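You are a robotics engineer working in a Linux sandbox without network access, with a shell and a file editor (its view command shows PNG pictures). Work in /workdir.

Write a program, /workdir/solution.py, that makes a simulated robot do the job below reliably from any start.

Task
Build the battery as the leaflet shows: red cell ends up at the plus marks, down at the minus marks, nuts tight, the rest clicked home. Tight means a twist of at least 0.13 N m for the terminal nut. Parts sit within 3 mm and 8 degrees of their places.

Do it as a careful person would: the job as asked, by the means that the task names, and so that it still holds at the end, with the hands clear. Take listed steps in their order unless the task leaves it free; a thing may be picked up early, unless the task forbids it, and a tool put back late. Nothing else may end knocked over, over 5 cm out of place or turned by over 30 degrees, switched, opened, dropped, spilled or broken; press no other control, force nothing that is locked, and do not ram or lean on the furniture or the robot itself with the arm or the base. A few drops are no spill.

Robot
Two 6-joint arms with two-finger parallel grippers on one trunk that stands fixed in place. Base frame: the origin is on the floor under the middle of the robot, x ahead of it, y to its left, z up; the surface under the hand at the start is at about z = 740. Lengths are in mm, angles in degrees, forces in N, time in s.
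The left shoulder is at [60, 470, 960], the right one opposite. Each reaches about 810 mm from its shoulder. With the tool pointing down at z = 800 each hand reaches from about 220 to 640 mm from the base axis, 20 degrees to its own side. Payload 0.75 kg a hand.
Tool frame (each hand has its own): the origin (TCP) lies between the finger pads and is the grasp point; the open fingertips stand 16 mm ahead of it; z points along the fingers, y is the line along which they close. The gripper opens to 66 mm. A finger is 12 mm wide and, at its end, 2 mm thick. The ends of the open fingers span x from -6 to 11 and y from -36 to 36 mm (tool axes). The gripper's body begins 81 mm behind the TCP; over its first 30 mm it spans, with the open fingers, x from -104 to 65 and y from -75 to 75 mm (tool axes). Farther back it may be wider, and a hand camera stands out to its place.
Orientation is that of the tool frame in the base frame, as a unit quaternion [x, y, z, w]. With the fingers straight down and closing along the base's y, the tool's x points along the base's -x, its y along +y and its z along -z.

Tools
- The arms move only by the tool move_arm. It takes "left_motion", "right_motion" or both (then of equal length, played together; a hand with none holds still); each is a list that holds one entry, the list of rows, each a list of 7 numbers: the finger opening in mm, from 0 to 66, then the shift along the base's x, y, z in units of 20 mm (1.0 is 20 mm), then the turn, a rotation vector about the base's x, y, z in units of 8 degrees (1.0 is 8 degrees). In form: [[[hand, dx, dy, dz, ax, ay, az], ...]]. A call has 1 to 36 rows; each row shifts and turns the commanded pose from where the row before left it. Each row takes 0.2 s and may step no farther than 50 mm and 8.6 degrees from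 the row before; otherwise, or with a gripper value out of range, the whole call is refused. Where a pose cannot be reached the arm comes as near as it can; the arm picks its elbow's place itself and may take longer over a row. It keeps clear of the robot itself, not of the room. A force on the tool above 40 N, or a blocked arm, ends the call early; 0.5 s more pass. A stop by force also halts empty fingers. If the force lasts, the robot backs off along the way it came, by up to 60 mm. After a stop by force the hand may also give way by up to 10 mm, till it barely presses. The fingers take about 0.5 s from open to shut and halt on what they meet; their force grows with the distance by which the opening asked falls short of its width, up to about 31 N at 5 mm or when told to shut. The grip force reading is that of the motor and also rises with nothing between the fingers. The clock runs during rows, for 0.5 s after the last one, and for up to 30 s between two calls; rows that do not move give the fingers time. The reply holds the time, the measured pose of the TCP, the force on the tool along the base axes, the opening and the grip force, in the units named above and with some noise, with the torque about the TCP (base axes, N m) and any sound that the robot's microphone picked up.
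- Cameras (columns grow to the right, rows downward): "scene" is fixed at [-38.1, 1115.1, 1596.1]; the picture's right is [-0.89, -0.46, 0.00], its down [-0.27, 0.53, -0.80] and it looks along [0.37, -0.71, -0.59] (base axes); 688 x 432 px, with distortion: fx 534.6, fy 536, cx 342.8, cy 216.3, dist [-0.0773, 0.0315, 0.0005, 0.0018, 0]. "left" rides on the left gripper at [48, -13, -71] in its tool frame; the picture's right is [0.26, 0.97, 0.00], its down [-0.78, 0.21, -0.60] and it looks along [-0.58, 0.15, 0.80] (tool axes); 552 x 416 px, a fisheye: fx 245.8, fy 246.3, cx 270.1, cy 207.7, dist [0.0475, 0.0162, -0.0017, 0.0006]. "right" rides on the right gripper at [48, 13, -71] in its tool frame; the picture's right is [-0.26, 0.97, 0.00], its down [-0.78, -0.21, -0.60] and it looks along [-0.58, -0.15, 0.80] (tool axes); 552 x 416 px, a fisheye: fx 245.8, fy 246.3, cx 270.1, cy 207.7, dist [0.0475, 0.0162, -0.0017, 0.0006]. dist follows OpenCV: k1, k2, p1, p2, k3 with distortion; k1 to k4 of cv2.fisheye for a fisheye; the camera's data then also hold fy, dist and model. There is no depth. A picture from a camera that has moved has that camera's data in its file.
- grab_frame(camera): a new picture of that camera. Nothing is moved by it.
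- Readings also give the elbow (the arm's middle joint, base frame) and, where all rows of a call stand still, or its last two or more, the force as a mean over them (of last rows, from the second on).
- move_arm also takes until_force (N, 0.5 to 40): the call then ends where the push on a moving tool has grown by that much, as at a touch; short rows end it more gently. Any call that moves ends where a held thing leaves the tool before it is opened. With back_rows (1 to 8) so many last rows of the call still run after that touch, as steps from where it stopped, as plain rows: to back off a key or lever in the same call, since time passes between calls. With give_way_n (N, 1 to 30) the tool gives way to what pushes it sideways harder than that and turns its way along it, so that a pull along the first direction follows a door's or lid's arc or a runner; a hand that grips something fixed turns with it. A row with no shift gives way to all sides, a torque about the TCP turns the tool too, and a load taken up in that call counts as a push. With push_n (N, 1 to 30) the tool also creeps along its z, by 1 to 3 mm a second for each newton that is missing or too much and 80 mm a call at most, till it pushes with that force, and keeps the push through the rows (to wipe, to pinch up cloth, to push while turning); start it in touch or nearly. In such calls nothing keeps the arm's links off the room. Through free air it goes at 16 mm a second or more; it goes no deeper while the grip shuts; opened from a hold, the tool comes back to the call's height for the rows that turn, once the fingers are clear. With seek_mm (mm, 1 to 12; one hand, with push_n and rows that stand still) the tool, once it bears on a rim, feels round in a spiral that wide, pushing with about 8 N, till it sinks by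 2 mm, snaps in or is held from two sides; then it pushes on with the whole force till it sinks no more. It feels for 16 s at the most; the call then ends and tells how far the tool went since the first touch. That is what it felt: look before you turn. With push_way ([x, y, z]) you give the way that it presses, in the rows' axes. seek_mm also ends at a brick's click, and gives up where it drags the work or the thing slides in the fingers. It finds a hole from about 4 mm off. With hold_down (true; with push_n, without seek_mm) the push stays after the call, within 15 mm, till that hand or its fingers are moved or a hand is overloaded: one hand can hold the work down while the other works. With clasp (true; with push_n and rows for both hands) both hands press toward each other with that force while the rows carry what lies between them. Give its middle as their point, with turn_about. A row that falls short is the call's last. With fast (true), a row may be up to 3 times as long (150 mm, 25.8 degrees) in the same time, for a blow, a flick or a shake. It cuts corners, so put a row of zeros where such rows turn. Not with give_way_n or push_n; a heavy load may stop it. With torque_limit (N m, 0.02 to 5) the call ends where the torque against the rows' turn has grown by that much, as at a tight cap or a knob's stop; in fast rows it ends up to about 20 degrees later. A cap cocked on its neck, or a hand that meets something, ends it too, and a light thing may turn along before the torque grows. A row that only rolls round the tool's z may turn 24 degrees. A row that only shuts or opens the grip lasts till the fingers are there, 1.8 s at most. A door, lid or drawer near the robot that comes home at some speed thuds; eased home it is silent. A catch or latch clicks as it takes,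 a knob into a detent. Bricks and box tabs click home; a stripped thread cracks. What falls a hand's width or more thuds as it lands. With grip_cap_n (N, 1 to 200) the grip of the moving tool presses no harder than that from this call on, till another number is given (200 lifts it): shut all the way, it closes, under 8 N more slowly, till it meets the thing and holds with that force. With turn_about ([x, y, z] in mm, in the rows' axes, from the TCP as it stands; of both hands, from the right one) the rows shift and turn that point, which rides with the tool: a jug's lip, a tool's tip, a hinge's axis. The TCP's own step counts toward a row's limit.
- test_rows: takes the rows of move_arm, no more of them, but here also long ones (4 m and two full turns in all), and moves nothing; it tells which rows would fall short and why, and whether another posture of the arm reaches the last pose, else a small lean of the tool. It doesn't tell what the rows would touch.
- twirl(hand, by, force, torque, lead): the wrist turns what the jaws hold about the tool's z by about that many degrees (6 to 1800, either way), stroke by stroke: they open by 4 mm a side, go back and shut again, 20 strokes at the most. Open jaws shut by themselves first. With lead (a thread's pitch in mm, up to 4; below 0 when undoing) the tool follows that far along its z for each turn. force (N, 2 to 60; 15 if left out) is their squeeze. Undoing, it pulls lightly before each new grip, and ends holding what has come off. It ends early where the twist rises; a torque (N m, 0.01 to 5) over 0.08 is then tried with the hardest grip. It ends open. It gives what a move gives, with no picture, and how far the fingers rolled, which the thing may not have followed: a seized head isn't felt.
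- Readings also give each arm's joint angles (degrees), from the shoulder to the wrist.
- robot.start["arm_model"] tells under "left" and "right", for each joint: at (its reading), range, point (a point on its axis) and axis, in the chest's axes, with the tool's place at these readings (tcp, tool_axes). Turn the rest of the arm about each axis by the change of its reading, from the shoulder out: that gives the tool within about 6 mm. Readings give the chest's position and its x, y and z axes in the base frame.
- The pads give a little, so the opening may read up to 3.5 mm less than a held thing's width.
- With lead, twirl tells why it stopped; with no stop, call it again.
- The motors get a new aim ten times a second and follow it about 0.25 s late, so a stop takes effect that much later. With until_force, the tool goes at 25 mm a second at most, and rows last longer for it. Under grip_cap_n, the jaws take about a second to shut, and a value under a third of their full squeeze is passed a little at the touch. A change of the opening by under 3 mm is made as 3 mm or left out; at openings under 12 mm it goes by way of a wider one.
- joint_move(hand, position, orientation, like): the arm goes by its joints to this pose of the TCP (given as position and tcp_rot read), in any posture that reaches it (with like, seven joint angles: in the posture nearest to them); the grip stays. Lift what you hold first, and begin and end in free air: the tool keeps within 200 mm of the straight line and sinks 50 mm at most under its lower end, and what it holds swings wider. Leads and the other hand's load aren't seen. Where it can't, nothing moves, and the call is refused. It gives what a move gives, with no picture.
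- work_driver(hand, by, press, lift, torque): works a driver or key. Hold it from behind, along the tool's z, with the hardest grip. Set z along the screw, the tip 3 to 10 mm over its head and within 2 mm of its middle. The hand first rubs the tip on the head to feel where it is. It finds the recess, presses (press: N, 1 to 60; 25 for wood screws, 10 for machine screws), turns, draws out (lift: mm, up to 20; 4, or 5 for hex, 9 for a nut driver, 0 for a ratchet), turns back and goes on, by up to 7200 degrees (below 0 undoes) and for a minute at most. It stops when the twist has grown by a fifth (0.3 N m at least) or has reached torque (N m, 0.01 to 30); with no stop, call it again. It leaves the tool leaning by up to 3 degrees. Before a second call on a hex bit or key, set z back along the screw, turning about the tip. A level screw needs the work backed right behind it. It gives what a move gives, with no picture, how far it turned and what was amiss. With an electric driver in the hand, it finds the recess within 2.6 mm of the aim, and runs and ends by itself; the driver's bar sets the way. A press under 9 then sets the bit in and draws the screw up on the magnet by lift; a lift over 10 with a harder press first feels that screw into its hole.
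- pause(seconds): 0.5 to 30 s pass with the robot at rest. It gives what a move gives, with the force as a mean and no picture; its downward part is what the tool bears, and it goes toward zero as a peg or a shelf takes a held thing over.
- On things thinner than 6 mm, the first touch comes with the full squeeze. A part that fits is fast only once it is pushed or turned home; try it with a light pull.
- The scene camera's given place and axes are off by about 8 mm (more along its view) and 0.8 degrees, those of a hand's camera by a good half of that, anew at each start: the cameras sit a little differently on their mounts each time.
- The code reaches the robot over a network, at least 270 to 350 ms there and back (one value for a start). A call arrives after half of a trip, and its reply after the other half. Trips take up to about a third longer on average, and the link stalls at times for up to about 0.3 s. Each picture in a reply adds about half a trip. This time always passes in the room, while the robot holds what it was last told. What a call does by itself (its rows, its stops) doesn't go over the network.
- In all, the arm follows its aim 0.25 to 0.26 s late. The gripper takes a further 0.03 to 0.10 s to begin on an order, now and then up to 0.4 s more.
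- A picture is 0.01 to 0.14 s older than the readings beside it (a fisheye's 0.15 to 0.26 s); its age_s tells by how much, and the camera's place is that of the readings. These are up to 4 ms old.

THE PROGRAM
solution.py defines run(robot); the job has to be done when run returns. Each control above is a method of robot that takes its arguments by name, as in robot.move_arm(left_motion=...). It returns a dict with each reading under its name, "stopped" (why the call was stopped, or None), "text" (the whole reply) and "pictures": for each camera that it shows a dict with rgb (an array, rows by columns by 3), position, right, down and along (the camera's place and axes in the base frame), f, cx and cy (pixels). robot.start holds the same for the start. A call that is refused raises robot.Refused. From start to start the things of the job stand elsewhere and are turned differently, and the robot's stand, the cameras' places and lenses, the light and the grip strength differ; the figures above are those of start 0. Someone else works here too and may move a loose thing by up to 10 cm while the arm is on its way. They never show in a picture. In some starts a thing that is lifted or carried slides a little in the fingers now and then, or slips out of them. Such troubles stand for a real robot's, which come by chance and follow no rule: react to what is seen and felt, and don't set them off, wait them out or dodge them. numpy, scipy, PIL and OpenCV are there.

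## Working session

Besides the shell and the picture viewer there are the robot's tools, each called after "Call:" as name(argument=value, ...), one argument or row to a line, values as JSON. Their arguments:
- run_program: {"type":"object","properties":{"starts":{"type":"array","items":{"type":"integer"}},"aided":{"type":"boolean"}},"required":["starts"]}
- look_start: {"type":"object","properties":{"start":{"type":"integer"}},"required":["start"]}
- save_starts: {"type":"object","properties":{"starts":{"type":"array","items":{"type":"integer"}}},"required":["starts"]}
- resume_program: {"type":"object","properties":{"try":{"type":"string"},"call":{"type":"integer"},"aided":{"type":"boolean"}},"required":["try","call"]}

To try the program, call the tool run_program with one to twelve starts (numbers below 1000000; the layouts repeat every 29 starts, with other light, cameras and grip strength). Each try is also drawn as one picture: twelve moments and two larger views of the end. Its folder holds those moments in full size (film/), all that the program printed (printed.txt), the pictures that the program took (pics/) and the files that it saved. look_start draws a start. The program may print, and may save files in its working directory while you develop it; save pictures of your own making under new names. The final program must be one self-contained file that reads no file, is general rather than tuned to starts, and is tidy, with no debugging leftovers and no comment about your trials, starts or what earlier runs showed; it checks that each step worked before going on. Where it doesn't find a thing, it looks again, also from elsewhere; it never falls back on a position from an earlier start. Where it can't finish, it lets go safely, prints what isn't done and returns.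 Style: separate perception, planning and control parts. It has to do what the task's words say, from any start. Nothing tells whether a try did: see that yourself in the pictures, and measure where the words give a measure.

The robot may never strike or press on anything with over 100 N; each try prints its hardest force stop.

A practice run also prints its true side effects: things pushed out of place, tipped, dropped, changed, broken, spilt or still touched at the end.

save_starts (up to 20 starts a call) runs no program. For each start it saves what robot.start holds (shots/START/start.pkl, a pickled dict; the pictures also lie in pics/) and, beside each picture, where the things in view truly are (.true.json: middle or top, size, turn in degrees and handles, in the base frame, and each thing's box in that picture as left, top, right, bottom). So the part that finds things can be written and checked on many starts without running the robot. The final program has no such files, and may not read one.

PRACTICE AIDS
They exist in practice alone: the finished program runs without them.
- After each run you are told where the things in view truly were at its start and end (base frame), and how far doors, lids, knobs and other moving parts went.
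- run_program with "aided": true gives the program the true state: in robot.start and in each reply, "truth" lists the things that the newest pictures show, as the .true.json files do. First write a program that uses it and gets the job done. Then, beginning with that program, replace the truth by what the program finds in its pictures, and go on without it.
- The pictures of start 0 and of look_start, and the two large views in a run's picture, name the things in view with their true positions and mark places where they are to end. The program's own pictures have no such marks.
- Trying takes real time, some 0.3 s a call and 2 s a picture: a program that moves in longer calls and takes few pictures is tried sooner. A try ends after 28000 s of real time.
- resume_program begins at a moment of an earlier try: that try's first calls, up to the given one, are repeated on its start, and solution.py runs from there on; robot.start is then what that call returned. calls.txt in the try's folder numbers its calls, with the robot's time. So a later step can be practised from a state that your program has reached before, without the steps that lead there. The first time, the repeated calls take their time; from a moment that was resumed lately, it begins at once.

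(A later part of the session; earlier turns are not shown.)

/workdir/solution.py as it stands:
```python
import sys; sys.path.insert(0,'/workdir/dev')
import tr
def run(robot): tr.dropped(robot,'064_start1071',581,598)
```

```bash
cd /workdir; cp final.py solution.py; cp final.py final_066.py; ls shots | sort -n | tr '\n' ' ' | cut -c1-400; echo; ls runs | sed 's/.*start//' | sort -n | uniq | tr '\n' ' '; cat dev/v_final.py dev/v_sheet.py
```

```text
0 1 2 3 4 5 6 7 8 9 10 11 12 13 14 15 16 17 18 19 20 21 22 23 24 25 26 27 28 128 136 139 1000 1001 1002 1003 1004 1005 1006 1007 1008 1009 1010 1011 1012 1013 1014 1015 1016 1017 1018 1019 1020 1021 1022 1023 1024 1025 1026 1027 1028 1029 1030 1031 1032 1033 1034 1035 1036 1037 1038 1039 1040 1041 1042 1043 1044 1045 1046 1047 1048 1049 1050 1051 1052 1053 1054 1055 1056 1057 1058 1059 1060 1061 1

0 1 2 3 4 5 6 7 8 9 10 11 12 13 14 15 16 17 18 19 20 21 22 23 24 25 26 27 28 48 58 59 60 61 64 65 66 67 69 77 82 85 86 91 97 99 100 101 102 103 105 107 108 109 110 116 117 118 119 120 121 122 123 124 125 126 127 128 129 130 131 132 133 134 135 136 137 138 139 140 141 142 143 144 145 146 147 148 149 150 151 1001 1007 1008 1013 1019 1033 1039 1060 1063 1071 1073 """sheets for checking un-aided runs: the cells before the spacer, the nuts before the cover, the end"""
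from lib import *
import glob,os
def views(d):
    for f in sorted(glob.glob(d+'/pics/*.json'),key=lambda f:int(os.path.basename(f).split('_')[0])):
        if 'scene' in f or 'true' in f: continue
        p=json.load(open(f)); p=p.get('camera',p) if isinstance(p.get('camera'),dict) else p
        yield f,p
def best(d,H):
    out={}
    for f,p in views(d):
        E=pic_pose(p); mid=carry(H,[-20,0,70]); q=carry(inverse(E),mid)
        if angle_between(q,EZ)>38 or not 110<norm(q)<300: continue
        rgb=cv2.imread(f[:-5]+'.png')[...,::-1]; mat=mat_colour(rgb)
        v=View(dict(p,rgb=rgb),E,MAT_COLOUR if mat is None else mat)
        def share(col,xs,z):
            P=carry(H,[(x,y,z) for x in np.linspace(*xs,30) for y in np.linspace(-26,26,14)]); return float((likeness(hsv_of(v.sample(v.project(P))),col)>.5).mean())
        n=int(os.path.basename(f).split('_')[0]); c=v.project(mid)
        out.setdefault('all',[]).append(dict(n=n,f=f[:-5]+'.png',c=c,r=norm(q),red=share('red',(-88,18),74),yel=share('yellow',(-88,18),71),blue=share('blue',(-88,18),102),ora=share('orange',(-88,18),76),dark=share('dark',(-88,88),74)))
    return out['all']
def crop(s,tag):
    h=int(1.05*245*100/s['r']); im=cv2.getRectSubPix(np.ascontiguousarray(cv2.imread(s['f'])[...,::-1]),(2*h,2*h),tuple(map(float,s['c'])))
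    im=cv2.resize(im,(300,300),interpolation=cv2.INTER_CUBIC); cv2.putText(im,'%s #%d'%(tag,s['n']),(3,14),0,.5,(255,255,0),1); return im
if __name__=='__main__':
    pickle.dump({a.split(':')[0]:best('/workdir/runs/'+a.split(':')[0],flat_pose([*map(float,a.split(':')[1:3]),TABLE],float(a.split(':')[3]))) for a in sys.argv[1:]},open('/workdir/tmp/v.pkl','wb'))
from v_final import *
D=pickle.load(open('/workdir/tmp/v.pkl','rb')); A=[];B=[];C=[]
for k,S in D.items():
    i=next(i for i,s in enumerate(S) if s['yel']>.12 and s['red']>0 and max(t['red'] for t in S[:i+1])>.15)
    cand=[s for s in S[max(i-8,0):i]]; A.append(crop(max(cand,key=lambda s:-s['dark']-3*s['yel']+.004*s['n']),k[-3:]))
    j=next(j for j,s in enumerate(S) if s['blue']>.3 and j>i+10)
    B.append(crop(max(S[j-5:j],key=lambda s:s['ora']-s['blue']),k[-3:])); C.append(crop(S[-1],k[-3:]))
sheet(A,4,'/workdir/tmp/a.png'); sheet(B,4,'/workdir/tmp/b.png'); sheet(C,4,'/workdir/tmp/c.png')
```

Call:
run_program(
  starts=[2000,2001,2002,2003,2004,2005,2006,2007,2008,2009,2010,2011],
)

```text
start 2000: the program ran to its end; ended at 2143 s after 1048 calls; force stops 0; side effects: none; picture: runs/066_start2000/film.png
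truly, at the start (base frame, mm): battery housing middle [418.0, 76.0, 786.0], turned -164.0 degrees; battery cell middle [417.0, 387.0, 775.0], turned 30.0 degrees; battery cell middle [444.0, 300.0, 779.0], turned -90.0 degrees; battery cell middle [351.0, 174.0, 775.0], turned -25.0 degrees; battery cell middle [444.0, 200.0, 779.0], turned -90.0 degrees; battery cell middle [496.0, 350.0, 779.0], turned -90.0 degrees; battery cell middle [496.0, 300.0, 779.0], turned -90.0 degrees; battery cell middle [496.0, 250.0, 779.0], turned -90.0 degrees; battery cell middle [557.0, 145.0, 775.0], turned -153.0 degrees; cell spacer middle [601.0, 446.0, 746.0], turned 17.0 degrees; copper contact disc middle [662.0, -404.0, 746.0], turned 38.0 degrees; copper contact disc middle [723.0, -280.0, 746.0], turned 112.0 degrees; terminal nut middle [362.0, -147.0, 747.0], turned 63.0 degrees; terminal nut middle [515.0, -157.0, 761.0], turned -159.0 degrees; battery cover middle [252.0, -160.0, 755.0], turned 99.0 degrees; balance board middle [507.0, -298.0, 762.0], turned -110.0 degrees
truly, at the end (base frame, mm): battery housing middle [278.0, -29.0, 786.0], turned -80.0 degrees; battery cell middle [282.0, 22.0, 779.0], turned 112.0 degrees; battery cell middle [278.0, 47.0, 779.0], turned 156.0 degrees; battery cell middle [266.0, -35.0, 779.0], turned 49.0 degrees; battery cell middle [253.0, 43.0, 779.0], turned -129.0 degrees; battery cell middle [262.0, -10.0, 779.0], turned -130.0 degrees; battery cell middle [287.0, -6.0, 779.0], turned 141.0 degrees; battery cell middle [257.0, 18.0, 779.0], turned 112.0 degrees; battery cell middle [291.0, -31.0, 779.0], turned 113.0 degrees; cell spacer middle [272.0, 6.0, 810.0], turned -81.0 degrees; copper contact disc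 middle [267.0, 33.0, 819.0], turned 152.0 degrees; terminal nut middle [268.0, 33.0, 832.0], turned -51.0 degrees; battery cover middle [272.0, 6.0, 827.0], turned 99.0 degrees; balance board middle [288.0, -86.0, 787.0], turned -81.0 degrees; blade fuse middle [284.0, -65.0, 789.0], turned -81.0 degrees; socket cap middle [291.0, -106.0, 792.0], turned 100.0 degrees
The battery is built.

start 2001: the program ran to its end; ended at 2070 s after 1029 calls; force stops 0; side effects: none; picture: runs/066_start2001/film.png
truly, at the start (base frame, mm): battery housing middle [363.0, 224.0, 786.0], turned 1.0 degrees; battery cell middle [334.0, 442.0, 775.0], turned -61.0 degrees; battery cell middle [444.0, 400.0, 779.0], turned -90.0 degrees; battery cell middle [444.0, 350.0, 779.0], turned -90.0 degrees; battery cell middle [340.0, 360.0, 775.0], turned 100.0 degrees; battery cell middle [505.0, 534.0, 775.0], turned 25.0 degrees; battery cell middle [496.0, 400.0, 779.0], turned -90.0 degrees; battery cell middle [496.0, 350.0, 779.0], turned -90.0 degrees; battery cell middle [557.0, 213.0, 775.0], turned -99.0 degrees; cell spacer middle [639.0, 341.0, 759.0], turned 91.0 degrees; copper contact disc middle [399.0, 109.0, 746.0], turned -145.0 degrees; copper contact disc middle [622.0, -243.0, 746.0], turned -76.0 degrees; terminal nut middle [353.0, -29.0, 747.0], turned -117.0 degrees; terminal nut middle [376.0, -106.0, 747.0], turned 106.0 degrees; battery cover middle [583.0, 112.0, 755.0], turned 22.0 degrees; balance board middle [571.0, -166.0, 762.0], turned -106.0 degrees
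truly, at the end (base frame, mm): battery housing middle [276.0, -33.0, 786.0], turned -79.0 degrees; battery cell middle [273.0, 43.0, 779.0], turned 22.0 degrees; battery cell middle [248.0, 38.0, 779.0], turned -124.0 degrees; cell spacer middle [268.0, 1.0, 810.0], turned 101.0 degrees; battery cover middle [267.0, 1.0, 827.0], turned -79.0 degrees; balance board middle [287.0, -90.0, 787.0], turned 101.0 degrees; blade fuse middle [283.0, -70.0, 789.0], turned -79.0 degrees; socket cap middle [291.0, -111.0, 792.0], turned 101.0 degrees; cell holder middle [469.0, 375.0, 749.0], turned -90.0 degrees; spacer rest middle [608.0, 339.0, 746.0], turned -92.0 degrees
Once more: the nut has swung in the fingers.
The battery is built.

start 2002: the program ran to its end; ended at 2131 s after 1036 calls; force stops 0; side effects: none; picture: runs/066_start2002/film.png
truly, at the start (base frame, mm): battery housing middle [603.0, 108.0, 786.0], turned 166.0 degrees; battery cell middle [384.0, 372.0, 775.0], turned 158.0 degrees; battery cell middle [402.0, 317.0, 775.0], turned 171.0 degrees; battery cell middle [431.0, 192.0, 775.0], turned 84.0 degrees; battery cell middle [512.0, 208.0, 775.0], turned -25.0 degrees; battery cell middle [713.0, 290.0, 775.0], turned -20.0 degrees; battery cell middle [554.0, 369.0, 779.0], turned -90.0 degrees; battery cell middle [553.0, 319.0, 779.0], turned -90.0 degrees; battery cell middle [613.0, 203.0, 775.0], turned 36.0 degrees; cell spacer middle [401.0, 40.0, 746.0], turned 133.0 degrees; copper contact disc middle [711.0, -343.0, 746.0], turned -127.0 degrees; copper contact disc middle [512.0, -15.0, 746.0], turned 142.0 degrees; terminal nut middle [414.0, -90.0, 747.0], turned 159.0 degrees; terminal nut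 middle [434.0, -138.0, 747.0], turned -30.0 degrees; battery cover middle [655.0, -87.0, 755.0], turned 54.0 degrees; balance board middle [550.0, -257.0, 762.0], turned -90.0 degrees
truly, at the end (base frame, mm): battery housing middle [308.0, -17.0, 786.0], turned -50.0 degrees; battery cell middle [301.0, -29.0, 779.0], turned -57.0 degrees; battery cell middle [284.0, -9.0, 779.0], turned -40.0 degrees; battery cell middle [270.0, 49.0, 779.0], turned -90.0 degrees; battery cell middle [320.0, -12.0, 779.0], turned 59.0 degrees; battery cell middle [266.0, 13.0, 779.0], turned 174.0 degrees; battery cell middle [304.0, 7.0, 779.0], turned -170.0 degrees; battery cell middle [250.0, 32.0, 779.0], turned 19.0 degrees; cell spacer middle [285.0, 10.0, 810.0], turned 129.0 degrees; copper contact disc middle [268.0, 31.0, 819.0], turned 161.0 degrees; terminal nut middle [303.0, -11.0, 832.0], turned -56.0 degrees; battery cover middle [285.0, 10.0, 827.0], turned 129.0 degrees; balance board middle [345.0, -62.0, 787.0], turned -51.0 degrees; blade fuse middle [332.0, -45.0, 789.0], turned -51.0 degrees; socket cap middle [358.0, -78.0, 792.0], turned 131.0 degrees; cell holder middle [526.0, 344.0, 749.0], turned -90.0 degrees
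The battery is built.

start 2003: the program ran to its end; ended at 2196 s after 1063 calls; force stops 0; side effects: none; picture: runs/066_start2003/film.png
truly, at the start (base frame, mm): battery housing middle [583.0, -94.0, 786.0], turned -170.0 degrees; battery cell middle [356.0, 335.0, 775.0], turned 32.0 degrees; battery cell middle [415.0, 245.0, 779.0], turned -85.0 degrees; battery cell middle [419.0, 195.0, 779.0], turned -85.0 degrees; battery cell middle [423.0, 145.0, 779.0], turned -85.0 degrees; battery cell middle [684.0, 342.0, 775.0], turned 36.0 degrees; battery cell middle [500.0, 286.0, 775.0], turned 20.0 degrees; battery cell middle [460.0, 88.0, 775.0], turned -177.0 degrees; battery cell middle [475.0, 149.0, 779.0], turned -85.0 degrees; cell spacer middle [395.0, -59.0, 746.0], turned 85.0 degrees; copper contact disc middle [305.0, -208.0, 746.0], turned -178.0 degrees; copper contact disc middle [310.0, -351.0, 746.0], turned -169.0 degrees; terminal nut middle [435.0, -236.0, 761.0], turned -95.0 degrees; terminal nut middle [396.0, -271.0, 750.0], turned 91.0 degrees; battery cover middle [660.0, -387.0, 755.0], turned 66.0 degrees; balance board middle [482.0, -378.0, 762.0], turned -95.0 degrees
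truly, at the end (base frame, mm): battery housing middle [281.0, -34.0, 786.0], turned -84.0 degrees; battery cell middle [294.0, -37.0, 779.0], turned -27.0 degrees; battery cell middle [268.0, -40.0, 779.0], turned 50.0 degrees; cell spacer middle [278.0, 1.0, 810.0], turned 96.0 degrees; battery cover middle [279.0, 1.0, 827.0], turned 96.0 degrees; balance board middle [287.0, -92.0, 787.0], turned -84.0 degrees; blade fuse middle [285.0, -71.0, 789.0], turned -84.0 degrees; socket cap middle [289.0, -113.0, 792.0], turned -85.0 degrees; fittings holder middle [459.0, -309.0, 750.0], turned -95.0 degrees; cell holder middle [442.0, 222.0, 749.0], turned -86.0 degrees; spacer rest middle [590.0, 205.0, 746.0], turned -90.0 degrees
Once more: the cell slipped out of the left hand.
The battery is built.

start 2004: the program ran to its end; ended at 2396 s after 1156 calls; force stops 0; side effects: none; picture: runs/066_start2004/film.png
truly, at the start (base frame, mm): battery housing middle [499.0, -34.0, 786.0], turned -169.0 degrees; battery cell middle [469.0, 332.0, 775.0], turned -33.0 degrees; battery cell middle [444.0, 200.0, 779.0], turned -90.0 degrees; battery cell middle [298.0, 147.0, 775.0], turned -68.0 degrees; battery cell middle [298.0, 69.0, 775.0], turned 0.0 degrees; battery cell middle [414.0, 312.0, 775.0], turned 169.0 degrees; battery cell middle [559.0, 277.0, 775.0], turned 61.0 degrees; battery cell middle [496.0, 150.0, 779.0], turned -90.0 degrees; battery cell middle [496.0, 100.0, 779.0], turned -90.0 degrees; cell spacer middle [704.0, 239.0, 746.0], turned -158.0 degrees; copper contact disc middle [343.0, -232.0, 746.0], turned 13.0 degrees; copper contact disc middle [568.0, -187.0, 746.0], turned 141.0 degrees; terminal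 nut middle [427.0, -155.0, 747.0], turned -179.0 degrees; terminal nut middle [364.0, -303.0, 747.0], turned -20.0 degrees; battery cover middle [702.0, -494.0, 755.0], turned 45.0 degrees; balance board middle [508.0, -382.0, 762.0], turned -95.0 degrees
truly, at the end (base frame, mm): battery housing middle [317.0, -27.0, 786.0], turned -34.0 degrees; battery cell middle [313.0, -40.0, 779.0], turned 131.0 degrees; battery cell middle [269.0, -10.0, 779.0], turned 168.0 degrees; battery cell middle [248.0, 4.0, 779.0], turned 41.0 degrees; battery cell middle [283.0, 11.0, 779.0], turned -156.0 degrees; battery cell middle [328.0, -19.0, 779.0], turned -52.0 degrees; battery cell middle [307.0, -4.0, 779.0], turned -162.0 degrees; battery cell middle [293.0, -25.0, 779.0], turned -66.0 degrees; cell spacer middle [288.0, -7.0, 810.0], turned -34.0 degrees; copper contact disc middle [310.0, -22.0, 819.0], turned 5.0 degrees; copper contact disc middle [266.0, 8.0, 819.0], turned -124.0 degrees; terminal nut middle [265.0, 8.0, 832.0], turned 145.0 degrees; terminal nut middle [310.0, -22.0, 832.0], turned 66.0 degrees; battery cover middle [288.0, -7.0, 827.0], turned 146.0 degrees; balance board middle [365.0, -59.0, 787.0], turned -33.0 degrees; blade fuse middle [348.0, -47.0, 789.0], turned -34.0 degrees
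Once more: the nut slipped out of the right hand.
The battery is built.

start 2005: the program ran to its end; ended at 2110 s after 1016 calls; force stops 0; side effects: none; picture: runs/066_start2005/film.png
truly, at the start (base frame, mm): battery housing middle [587.0, 79.0, 786.0], turned -70.0 degrees; battery cell middle [579.0, 469.0, 775.0], turned -1.0 degrees; battery cell middle [296.0, 277.0, 775.0], turned -120.0 degrees; battery cell middle [344.0, 346.0, 775.0], turned -65.0 degrees; battery cell middle [282.0, 215.0, 775.0], turned -83.0 degrees; battery cell middle [578.0, 400.0, 775.0], turned -169.0 degrees; battery cell middle [496.0, 350.0, 779.0], turned -90.0 degrees; battery cell middle [496.0, 300.0, 779.0], turned -90.0 degrees; battery cell middle [498.0, 64.0, 775.0], turned 117.0 degrees; cell spacer middle [370.0, 160.0, 746.0], turned -179.0 degrees; copper contact disc middle [610.0, -333.0, 746.0], turned -80.0 degrees; copper contact disc middle [305.0, -309.0, 746.0], turned -92.0 degrees; terminal nut middle [414.0, -39.0, 747.0], turned 157.0 degrees; terminal nut middle [467.0, -73.0, 761.0], turned 111.0 degrees; battery cover middle [328.0, 26.0, 755.0], turned -124.0 degrees; balance board middle [534.0, -220.0, 762.0], turned -93.0 degrees
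truly, at the end (base frame, mm): battery housing middle [301.0, -22.0, 786.0], turned -53.0 degrees; battery cell middle [261.0, 9.0, 779.0], turned 83.0 degrees; battery cell middle [265.0, 45.0, 779.0], turned -172.0 degrees; battery cell middle [299.0, 2.0, 779.0], turned -136.0 degrees; battery cell middle [278.0, -12.0, 779.0], turned -19.0 degrees; battery cell middle [281.0, 25.0, 779.0], turned 161.0 degrees; battery cell middle [314.0, -18.0, 779.0], turned 79.0 degrees; battery cell middle [293.0, -33.0, 779.0], turned -176.0 degrees; battery cell middle [245.0, 30.0, 779.0], turned 110.0 degrees; cell spacer middle [280.0, 6.0, 810.0], turned 127.0 degrees; copper contact disc middle [296.0, -15.0, 819.0], turned -27.0 degrees; terminal nut middle [263.0, 28.0, 832.0], turned 166.0 degrees; terminal nut middle [296.0, -15.0, 832.0], turned 6.0 degrees; battery cover middle [280.0, 7.0, 827.0], turned -53.0 degrees; balance board middle [336.0, -68.0, 787.0], turned -53.0 degrees; blade fuse middle [324.0, -51.0, 789.0], turned -53.0 degrees
Once more: the housing has swung in the fingers.
The battery is built.

start 2006: the program ran to its end; ended at 2070 s after 999 calls; force stops 0; side effects: none; picture: runs/066_start2006/film.png
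truly, at the start (base frame, mm): battery housing middle [345.0, 4.0, 786.0], turned -9.0 degrees; battery cell middle [225.0, 195.0, 775.0], turned -66.0 degrees; battery cell middle [458.0, 308.0, 779.0], turned -93.0 degrees; battery cell middle [443.0, 120.0, 775.0], turned -17.0 degrees; battery cell middle [453.0, 208.0, 779.0], turned -93.0 degrees; battery cell middle [513.0, 355.0, 779.0], turned -93.0 degrees; battery cell middle [510.0, 305.0, 779.0], turned -93.0 degrees; battery cell middle [508.0, 255.0, 779.0], turned -93.0 degrees; battery cell middle [530.0, 146.0, 775.0], turned 20.0 degrees; cell spacer middle [664.0, 344.0, 755.0], turned -38.0 degrees; copper contact disc middle [565.0, 45.0, 746.0], turned -83.0 degrees; copper contact disc middle [447.0, -298.0, 746.0], turned -174.0 degrees; terminal nut middle [420.0, -91.0, 747.0], turned 93.0 degrees; terminal nut middle [406.0, -127.0, 747.0], turned -174.0 degrees; battery cover middle [654.0, -307.0, 755.0], turned -102.0 degrees; balance board middle [570.0, -331.0, 762.0], turned -91.0 degrees
truly, at the end (base frame, mm): battery housing middle [302.0, -23.0, 786.0], turned -61.0 degrees; battery cell middle [315.0, -21.0, 779.0], turned -174.0 degrees; battery cell middle [281.0, -10.0, 779.0], turned -65.0 degrees; battery cell middle [289.0, 26.0, 779.0], turned -177.0 degrees; battery cell middle [304.0, 2.0, 779.0], turned -171.0 degrees; battery cell middle [267.0, 14.0, 779.0], turned 174.0 degrees; battery cell middle [277.0, 48.0, 779.0], turned 178.0 degrees; battery cell middle [255.0, 36.0, 779.0], turned -110.0 degrees; battery cell middle [293.0, -33.0, 779.0], turned -122.0 degrees; cell spacer middle [285.0, 8.0, 810.0], turned -61.0 degrees; copper contact disc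 middle [271.0, 31.0, 819.0], turned -75.0 degrees; battery cover middle [285.0, 8.0, 827.0], turned -61.0 degrees; balance board middle [331.0, -73.0, 787.0], turned -61.0 degrees; blade fuse middle [321.0, -55.0, 789.0], turned -61.0 degrees; socket cap middle [341.0, -92.0, 792.0], turned 119.0 degrees; cell holder middle [482.0, 282.0, 749.0], turned -93.0 degrees
Once more: the cell slipped out of the left hand.
The battery is built.

start 2007: the program ran to its end; ended at 1974 s after 931 calls; force stops 0; side effects: none; picture: runs/066_start2007/film.png
truly, at the start (base frame, mm): battery housing middle [580.0, 41.0, 786.0], turned 28.0 degrees; battery cell middle [376.0, 341.0, 775.0], turned -14.0 degrees; battery cell middle [294.0, 258.0, 775.0], turned -83.0 degrees; battery cell middle [382.0, 132.0, 775.0], turned 11.0 degrees; battery cell middle [444.0, 200.0, 779.0], turned -90.0 degrees; battery cell middle [507.0, 444.0, 775.0], turned -136.0 degrees; battery cell middle [496.0, 300.0, 779.0], turned -90.0 degrees; battery cell middle [496.0, 250.0, 779.0], turned -90.0 degrees; battery cell middle [496.0, 200.0, 779.0], turned -90.0 degrees; cell spacer middle [598.0, 235.0, 757.0], turned -170.0 degrees; copper contact disc middle [520.0, -167.0, 754.0], turned -164.0 degrees; copper contact disc middle [604.0, -137.0, 746.0], turned -166.0 degrees; terminal nut middle [382.0, -78.0, 747.0], turned 82.0 degrees; terminal nut middle [343.0, -237.0, 747.0], turned -135.0 degrees; battery cover middle [732.0, -303.0, 755.0], turned 149.0 degrees; balance board middle [487.0, -342.0, 762.0], turned -107.0 degrees
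truly, at the end (base frame, mm): battery housing middle [288.0, -31.0, 786.0], turned -68.0 degrees; battery cell middle [278.0, -41.0, 779.0], turned 96.0 degrees; battery cell middle [302.0, -31.0, 779.0], turned 112.0 degrees; cell spacer middle [276.0, 1.0, 810.0], turned 112.0 degrees; battery cover middle [276.0, 1.0, 827.0], turned -68.0 degrees; balance board middle [310.0, -85.0, 787.0], turned -69.0 degrees; blade fuse middle [302.0, -66.0, 789.0], turned -69.0 degrees; socket cap middle [317.0, -105.0, 792.0], turned 112.0 degrees; cell holder middle [468.0, 276.0, 749.0], turned -90.0 degrees; fittings holder middle [481.0, -269.0, 750.0], turned -108.0 degrees; spacer rest middle [585.0, 270.0, 746.0], turned -89.0 degrees
The battery is built.

start 2008: the program ran to its end; ended at 2098 s after 1041 calls; force stops 0; side effects: none; picture: runs/066_start2008/film.png
truly, at the start (base frame, mm): battery housing middle [560.0, 75.0, 786.0], turned -153.0 degrees; battery cell middle [330.0, 466.0, 775.0], turned 169.0 degrees; battery cell middle [259.0, 298.0, 775.0], turned -21.0 degrees; battery cell middle [444.0, 350.0, 779.0], turned -90.0 degrees; battery cell middle [446.0, 181.0, 775.0], turned -148.0 degrees; battery cell middle [496.0, 450.0, 779.0], turned -90.0 degrees; battery cell middle [496.0, 400.0, 779.0], turned -90.0 degrees; battery cell middle [496.0, 350.0, 779.0], turned -90.0 degrees; battery cell middle [547.0, 207.0, 775.0], turned -152.0 degrees; cell spacer middle [585.0, 280.0, 759.0], turned -14.0 degrees; copper contact disc middle [567.0, -340.0, 746.0], turned -176.0 degrees; copper contact disc middle [332.0, 116.0, 746.0], turned 176.0 degrees; terminal nut middle [345.0, -81.0, 747.0], turned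 -58.0 degrees; terminal nut middle [381.0, -209.0, 747.0], turned 174.0 degrees; battery cover middle [593.0, -77.0, 755.0], turned 87.0 degrees; balance board middle [488.0, -217.0, 762.0], turned -90.0 degrees
truly, at the end (base frame, mm): battery housing middle [303.0, -18.0, 786.0], turned -59.0 degrees; battery cell middle [304.0, 6.0, 779.0], turned 63.0 degrees; battery cell middle [282.0, -6.0, 779.0], turned -26.0 degrees; battery cell middle [295.0, -28.0, 779.0], turned 166.0 degrees; battery cell middle [275.0, 53.0, 779.0], turned 144.0 degrees; battery cell middle [267.0, 18.0, 779.0], turned -179.0 degrees; battery cell middle [289.0, 31.0, 779.0], turned -134.0 degrees; battery cell middle [316.0, -15.0, 779.0], turned 105.0 degrees; battery cell middle [254.0, 40.0, 779.0], turned -165.0 degrees; cell spacer middle [285.0, 12.0, 810.0], turned -59.0 degrees; copper contact disc middle [300.0, -10.0, 819.0], turned -74.0 degrees; copper contact disc middle [272.0, 36.0, 819.0], turned 123.0 degrees; terminal nut middle [299.0, -11.0, 832.0], turned -180.0 degrees; battery cover middle [285.0, 12.0, 827.0], turned 121.0 degrees; balance board middle [334.0, -67.0, 787.0], turned -60.0 degrees; blade fuse middle [323.0, -49.0, 789.0], turned -59.0 degrees
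Once more: the cell slipped out of the left hand.
The battery is built.

start 2009: the program ran to its end; ended at 2064 s after 1005 calls; force stops 0; side effects: none; picture: runs/066_start2009/film.png
truly, at the start (base frame, mm): battery housing middle [475.0, 4.0, 786.0], turned -171.0 degrees; battery cell middle [408.0, 466.0, 775.0], turned -146.0 degrees; battery cell middle [273.0, 305.0, 775.0], turned 61.0 degrees; battery cell middle [243.0, 225.0, 775.0], turned -82.0 degrees; battery cell middle [433.0, 185.0, 779.0], turned -88.0 degrees; battery cell middle [400.0, 401.0, 775.0], turned -87.0 degrees; battery cell middle [491.0, 375.0, 775.0], turned -128.0 degrees; battery cell middle [483.0, 237.0, 779.0], turned -88.0 degrees; battery cell middle [485.0, 187.0, 779.0], turned -88.0 degrees; cell spacer middle [582.0, 121.0, 746.0], turned -79.0 degrees; copper contact disc middle [332.0, 7.0, 746.0], turned -140.0 degrees; copper contact disc middle [228.0, -149.0, 746.0], turned -59.0 degrees; terminal nut middle [441.0, -156.0, 761.0], turned -116.0 degrees; terminal nut middle [398.0, -216.0, 747.0], turned 99.0 degrees; battery cover middle [594.0, -162.0, 755.0], turned 115.0 degrees; balance board middle [500.0, -307.0, 762.0], turned -90.0 degrees
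truly, at the end (base frame, mm): battery housing middle [326.0, 18.0, 786.0], turned 38.0 degrees; battery cell middle [337.0, 10.0, 779.0], turned 164.0 degrees; battery cell middle [322.0, 31.0, 779.0], turned -59.0 degrees; cell spacer middle [298.0, -4.0, 810.0], turned -143.0 degrees; battery cover middle [298.0, -4.0, 827.0], turned -143.0 degrees; balance board middle [372.0, 53.0, 787.0], turned 38.0 degrees; blade fuse middle [355.0, 40.0, 789.0], turned 36.0 degrees; cell holder middle [455.0, 262.0, 749.0], turned -89.0 degrees; fittings holder middle [473.0, -239.0, 750.0], turned -90.0 degrees; spacer rest middle [590.0, 255.0, 746.0], turned -90.0 degrees
Once more: the disc is no longer where it was.
The battery is built.

start 2010: the program ran to its end; ended at 2051 s after 977 calls; force stops 0; side effects: none; picture: runs/066_start2010/film.png
truly, at the start (base frame, mm): battery housing middle [612.0, 57.0, 786.0], turned 66.0 degrees; battery cell middle [356.0, 300.0, 775.0], turned -104.0 degrees; battery cell middle [283.0, 140.0, 775.0], turned 79.0 degrees; battery cell middle [378.0, 211.0, 775.0], turned 37.0 degrees; battery cell middle [365.0, 158.0, 775.0], turned 127.0 degrees; battery cell middle [461.0, 416.0, 775.0], turned 152.0 degrees; battery cell middle [496.0, 300.0, 779.0], turned -90.0 degrees; battery cell middle [496.0, 250.0, 779.0], turned -90.0 degrees; battery cell middle [437.0, 147.0, 775.0], turned -74.0 degrees; cell spacer middle [602.0, 353.0, 758.0], turned -107.0 degrees; copper contact disc middle [367.0, 28.0, 746.0], turned 176.0 degrees; copper contact disc middle [456.0, -4.0, 746.0], turned 35.0 degrees; terminal nut middle [394.0, -57.0, 747.0], turned 12.0 degrees; terminal nut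 middle [361.0, -112.0, 747.0], turned -28.0 degrees; battery cover middle [648.0, -270.0, 755.0], turned -61.0 degrees; balance board middle [496.0, -338.0, 762.0], turned -96.0 degrees
truly, at the end (base frame, mm): battery housing middle [277.0, -30.0, 786.0], turned -83.0 degrees; battery cell middle [258.0, 18.0, 779.0], turned 169.0 degrees; battery cell middle [261.0, -11.0, 779.0], turned 71.0 degrees; battery cell middle [280.0, 45.0, 779.0], turned -65.0 degrees; battery cell middle [255.0, 43.0, 779.0], turned 107.0 degrees; battery cell middle [290.0, -32.0, 779.0], turned 172.0 degrees; battery cell middle [265.0, -36.0, 779.0], turned 157.0 degrees; battery cell middle [282.0, 20.0, 779.0], turned -131.0 degrees; battery cell middle [287.0, -7.0, 779.0], turned -6.0 degrees; cell spacer middle [272.0, 5.0, 810.0], turned 98.0 degrees; copper contact disc middle [269.0, 31.0, 819.0], turned 134.0 degrees; copper contact disc middle [276.0, -22.0, 819.0], turned 39.0 degrees; terminal nut middle [269.0, 32.0, 832.0], turned 155.0 degrees; terminal nut middle [276.0, -22.0, 832.0], turned -31.0 degrees; battery cover middle [272.0, 5.0, 827.0], turned 98.0 degrees; balance board middle [284.0, -87.0, 787.0], turned -83.0 degrees
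The battery is built.

start 2011: the program ran to its end; ended at 2238 s after 1022 calls; force stops 0; side effects: none; picture: runs/066_start2011/film.png
truly, at the start (base frame, mm): battery housing middle [485.0, 160.0, 786.0], turned -100.0 degrees; battery cell middle [268.0, 332.0, 775.0], turned 47.0 degrees; battery cell middle [331.0, 284.0, 775.0], turned -9.0 degrees; battery cell middle [444.0, 350.0, 779.0], turned -90.0 degrees; battery cell middle [359.0, 197.0, 775.0], turned -2.0 degrees; battery cell middle [573.0, 455.0, 775.0], turned -167.0 degrees; battery cell middle [496.0, 400.0, 779.0], turned -90.0 degrees; battery cell middle [532.0, 314.0, 775.0], turned 165.0 degrees; battery cell middle [622.0, 178.0, 775.0], turned 101.0 degrees; cell spacer middle [619.0, 24.0, 746.0], turned 83.0 degrees; copper contact disc middle [343.0, -79.0, 746.0], turned -33.0 degrees; copper contact disc middle [337.0, -206.0, 746.0], turned 5.0 degrees; terminal nut middle [419.0, -135.0, 747.0], turned -62.0 degrees; terminal nut middle [369.0, -146.0, 747.0], turned 130.0 degrees; battery cover middle [322.0, 82.0, 755.0], turned 55.0 degrees; balance board middle [517.0, -214.0, 762.0], turned -87.0 degrees
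truly, at the end (base frame, mm): battery housing middle [312.0, -8.0, 786.0], turned -52.0 degrees; battery cell middle [305.0, -19.0, 779.0], turned 53.0 degrees; cell spacer middle [291.0, 20.0, 810.0], turned 128.0 degrees; battery cover middle [292.0, 21.0, 827.0], turned 127.0 degrees; balance board middle [348.0, -53.0, 787.0], turned -53.0 degrees; blade fuse middle [335.0, -37.0, 789.0], turned -53.0 degrees; socket cap middle [361.0, -70.0, 792.0], turned 127.0 degrees; cell holder middle [469.0, 375.0, 749.0], turned -90.0 degrees; spacer rest middle [590.0, 355.0, 746.0], turned -90.0 degrees; fittings holder middle [486.0, -148.0, 750.0], turned -87.0 degrees
Once more: the disc is no longer where it was.
The battery is built.
```

```bash
cd /workdir/dev; python v_final.py 066_start2000:278:-29:-80 066_start2001:276:-33:-79 066_start2002:308:-17:-50 066_start2003:281:-34:-84 066_start2004:317:-27:-34 066_start2005:301:-22:-53 066_start2006:302:-23:-61 066_start2007:288:-31:-68 066_start2008:303:-18:-59 066_start2009:326:18:38 066_start2010:277:-30:-83 066_start2011:312:-8:-52 && python v_sheet.py; ls ../runs/066_start2000; grep -c . ../runs/066_start2000/calls.txt; tail -3 ../runs/066_start2000/calls.txt
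```

```text
calls.txt
film
film.png
pics
printed.txt
solution.py
1048
1046 2137.4 s joint_move
1047 2138.4 s joint_move
1048 2142.9 s move_arm
```

View /workdir/tmp/a.png

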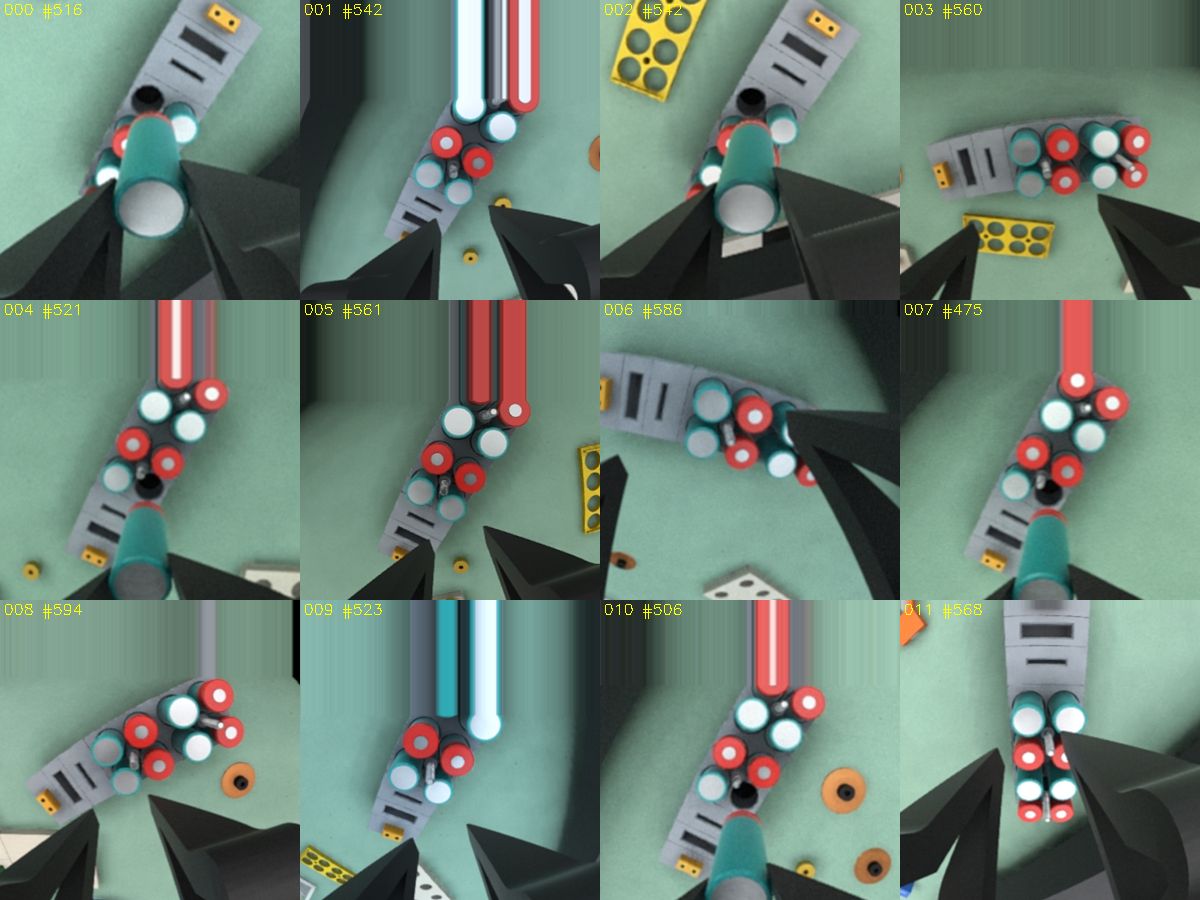

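View /workdir/tmp/b.png

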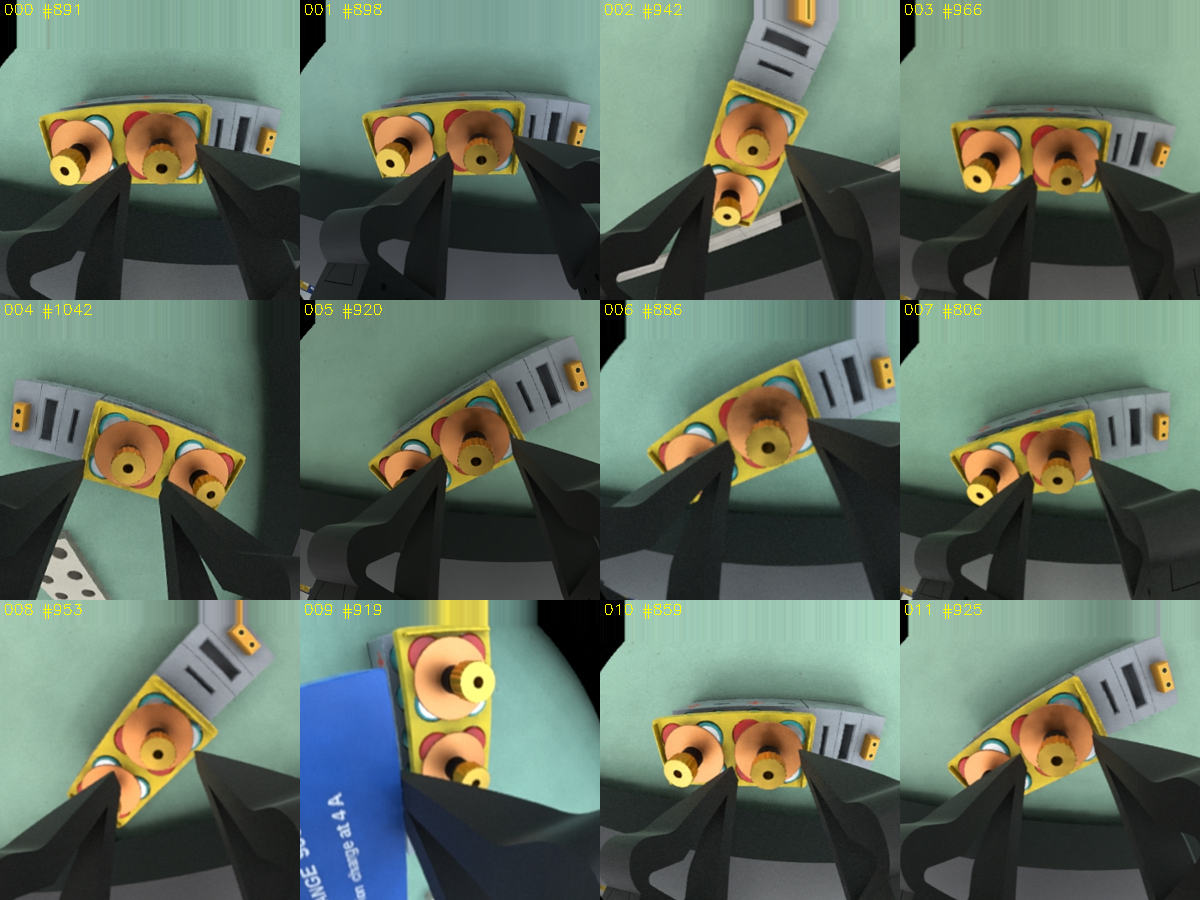

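View /workdir/tmp/c.png

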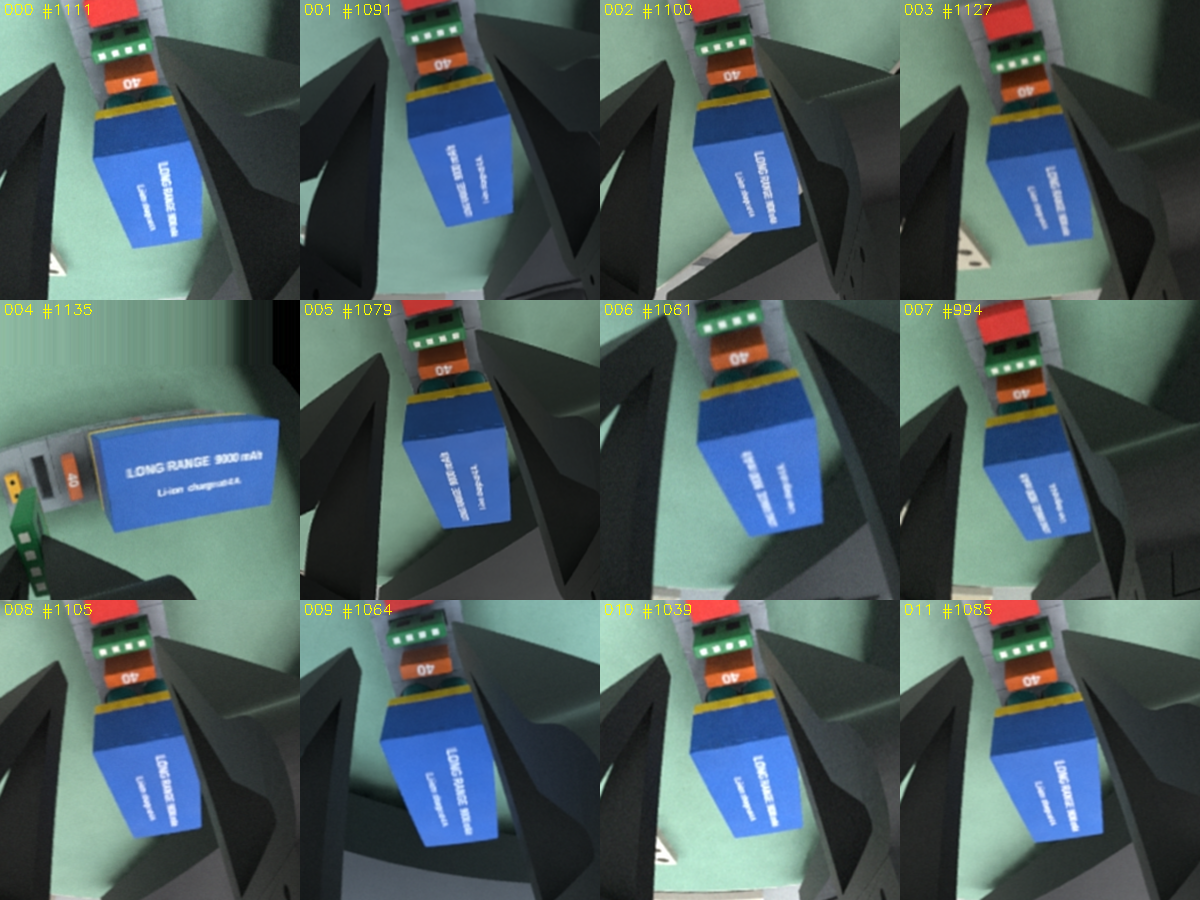

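View /workdir/runs/066_start2004/film.png

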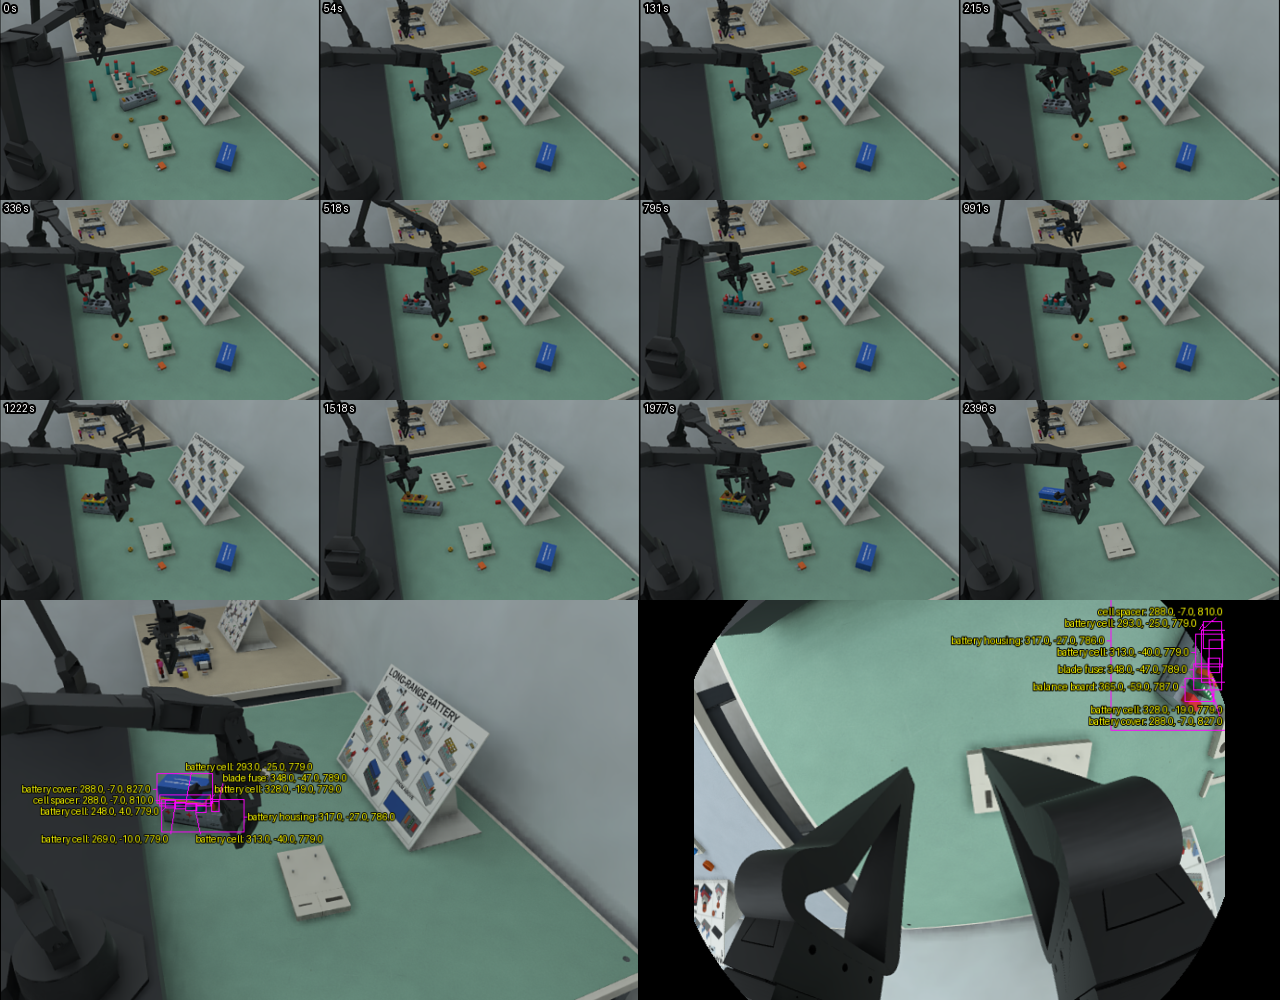

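```bash
cd /workdir; ls runs/066_start2004/pics | sort -n | tail -6; ls runs/066_start2004/film; cmp solution.py final_066.py && cmp solution.py runs/066_start2004/solution.py && echo same
```

```text
1206_right.json
1206_right.png
1208_right.json
1208_right.png
1221_right.json
1221_right.png
00_0s.png
01_54s.png
02_131s.png
03_215s.png
04_336s.png
05_518s.png
06_795s.png
07_991s.png
08_1222s.png
09_1518s.png
10_1977s.png
11_2396s.png
same
```

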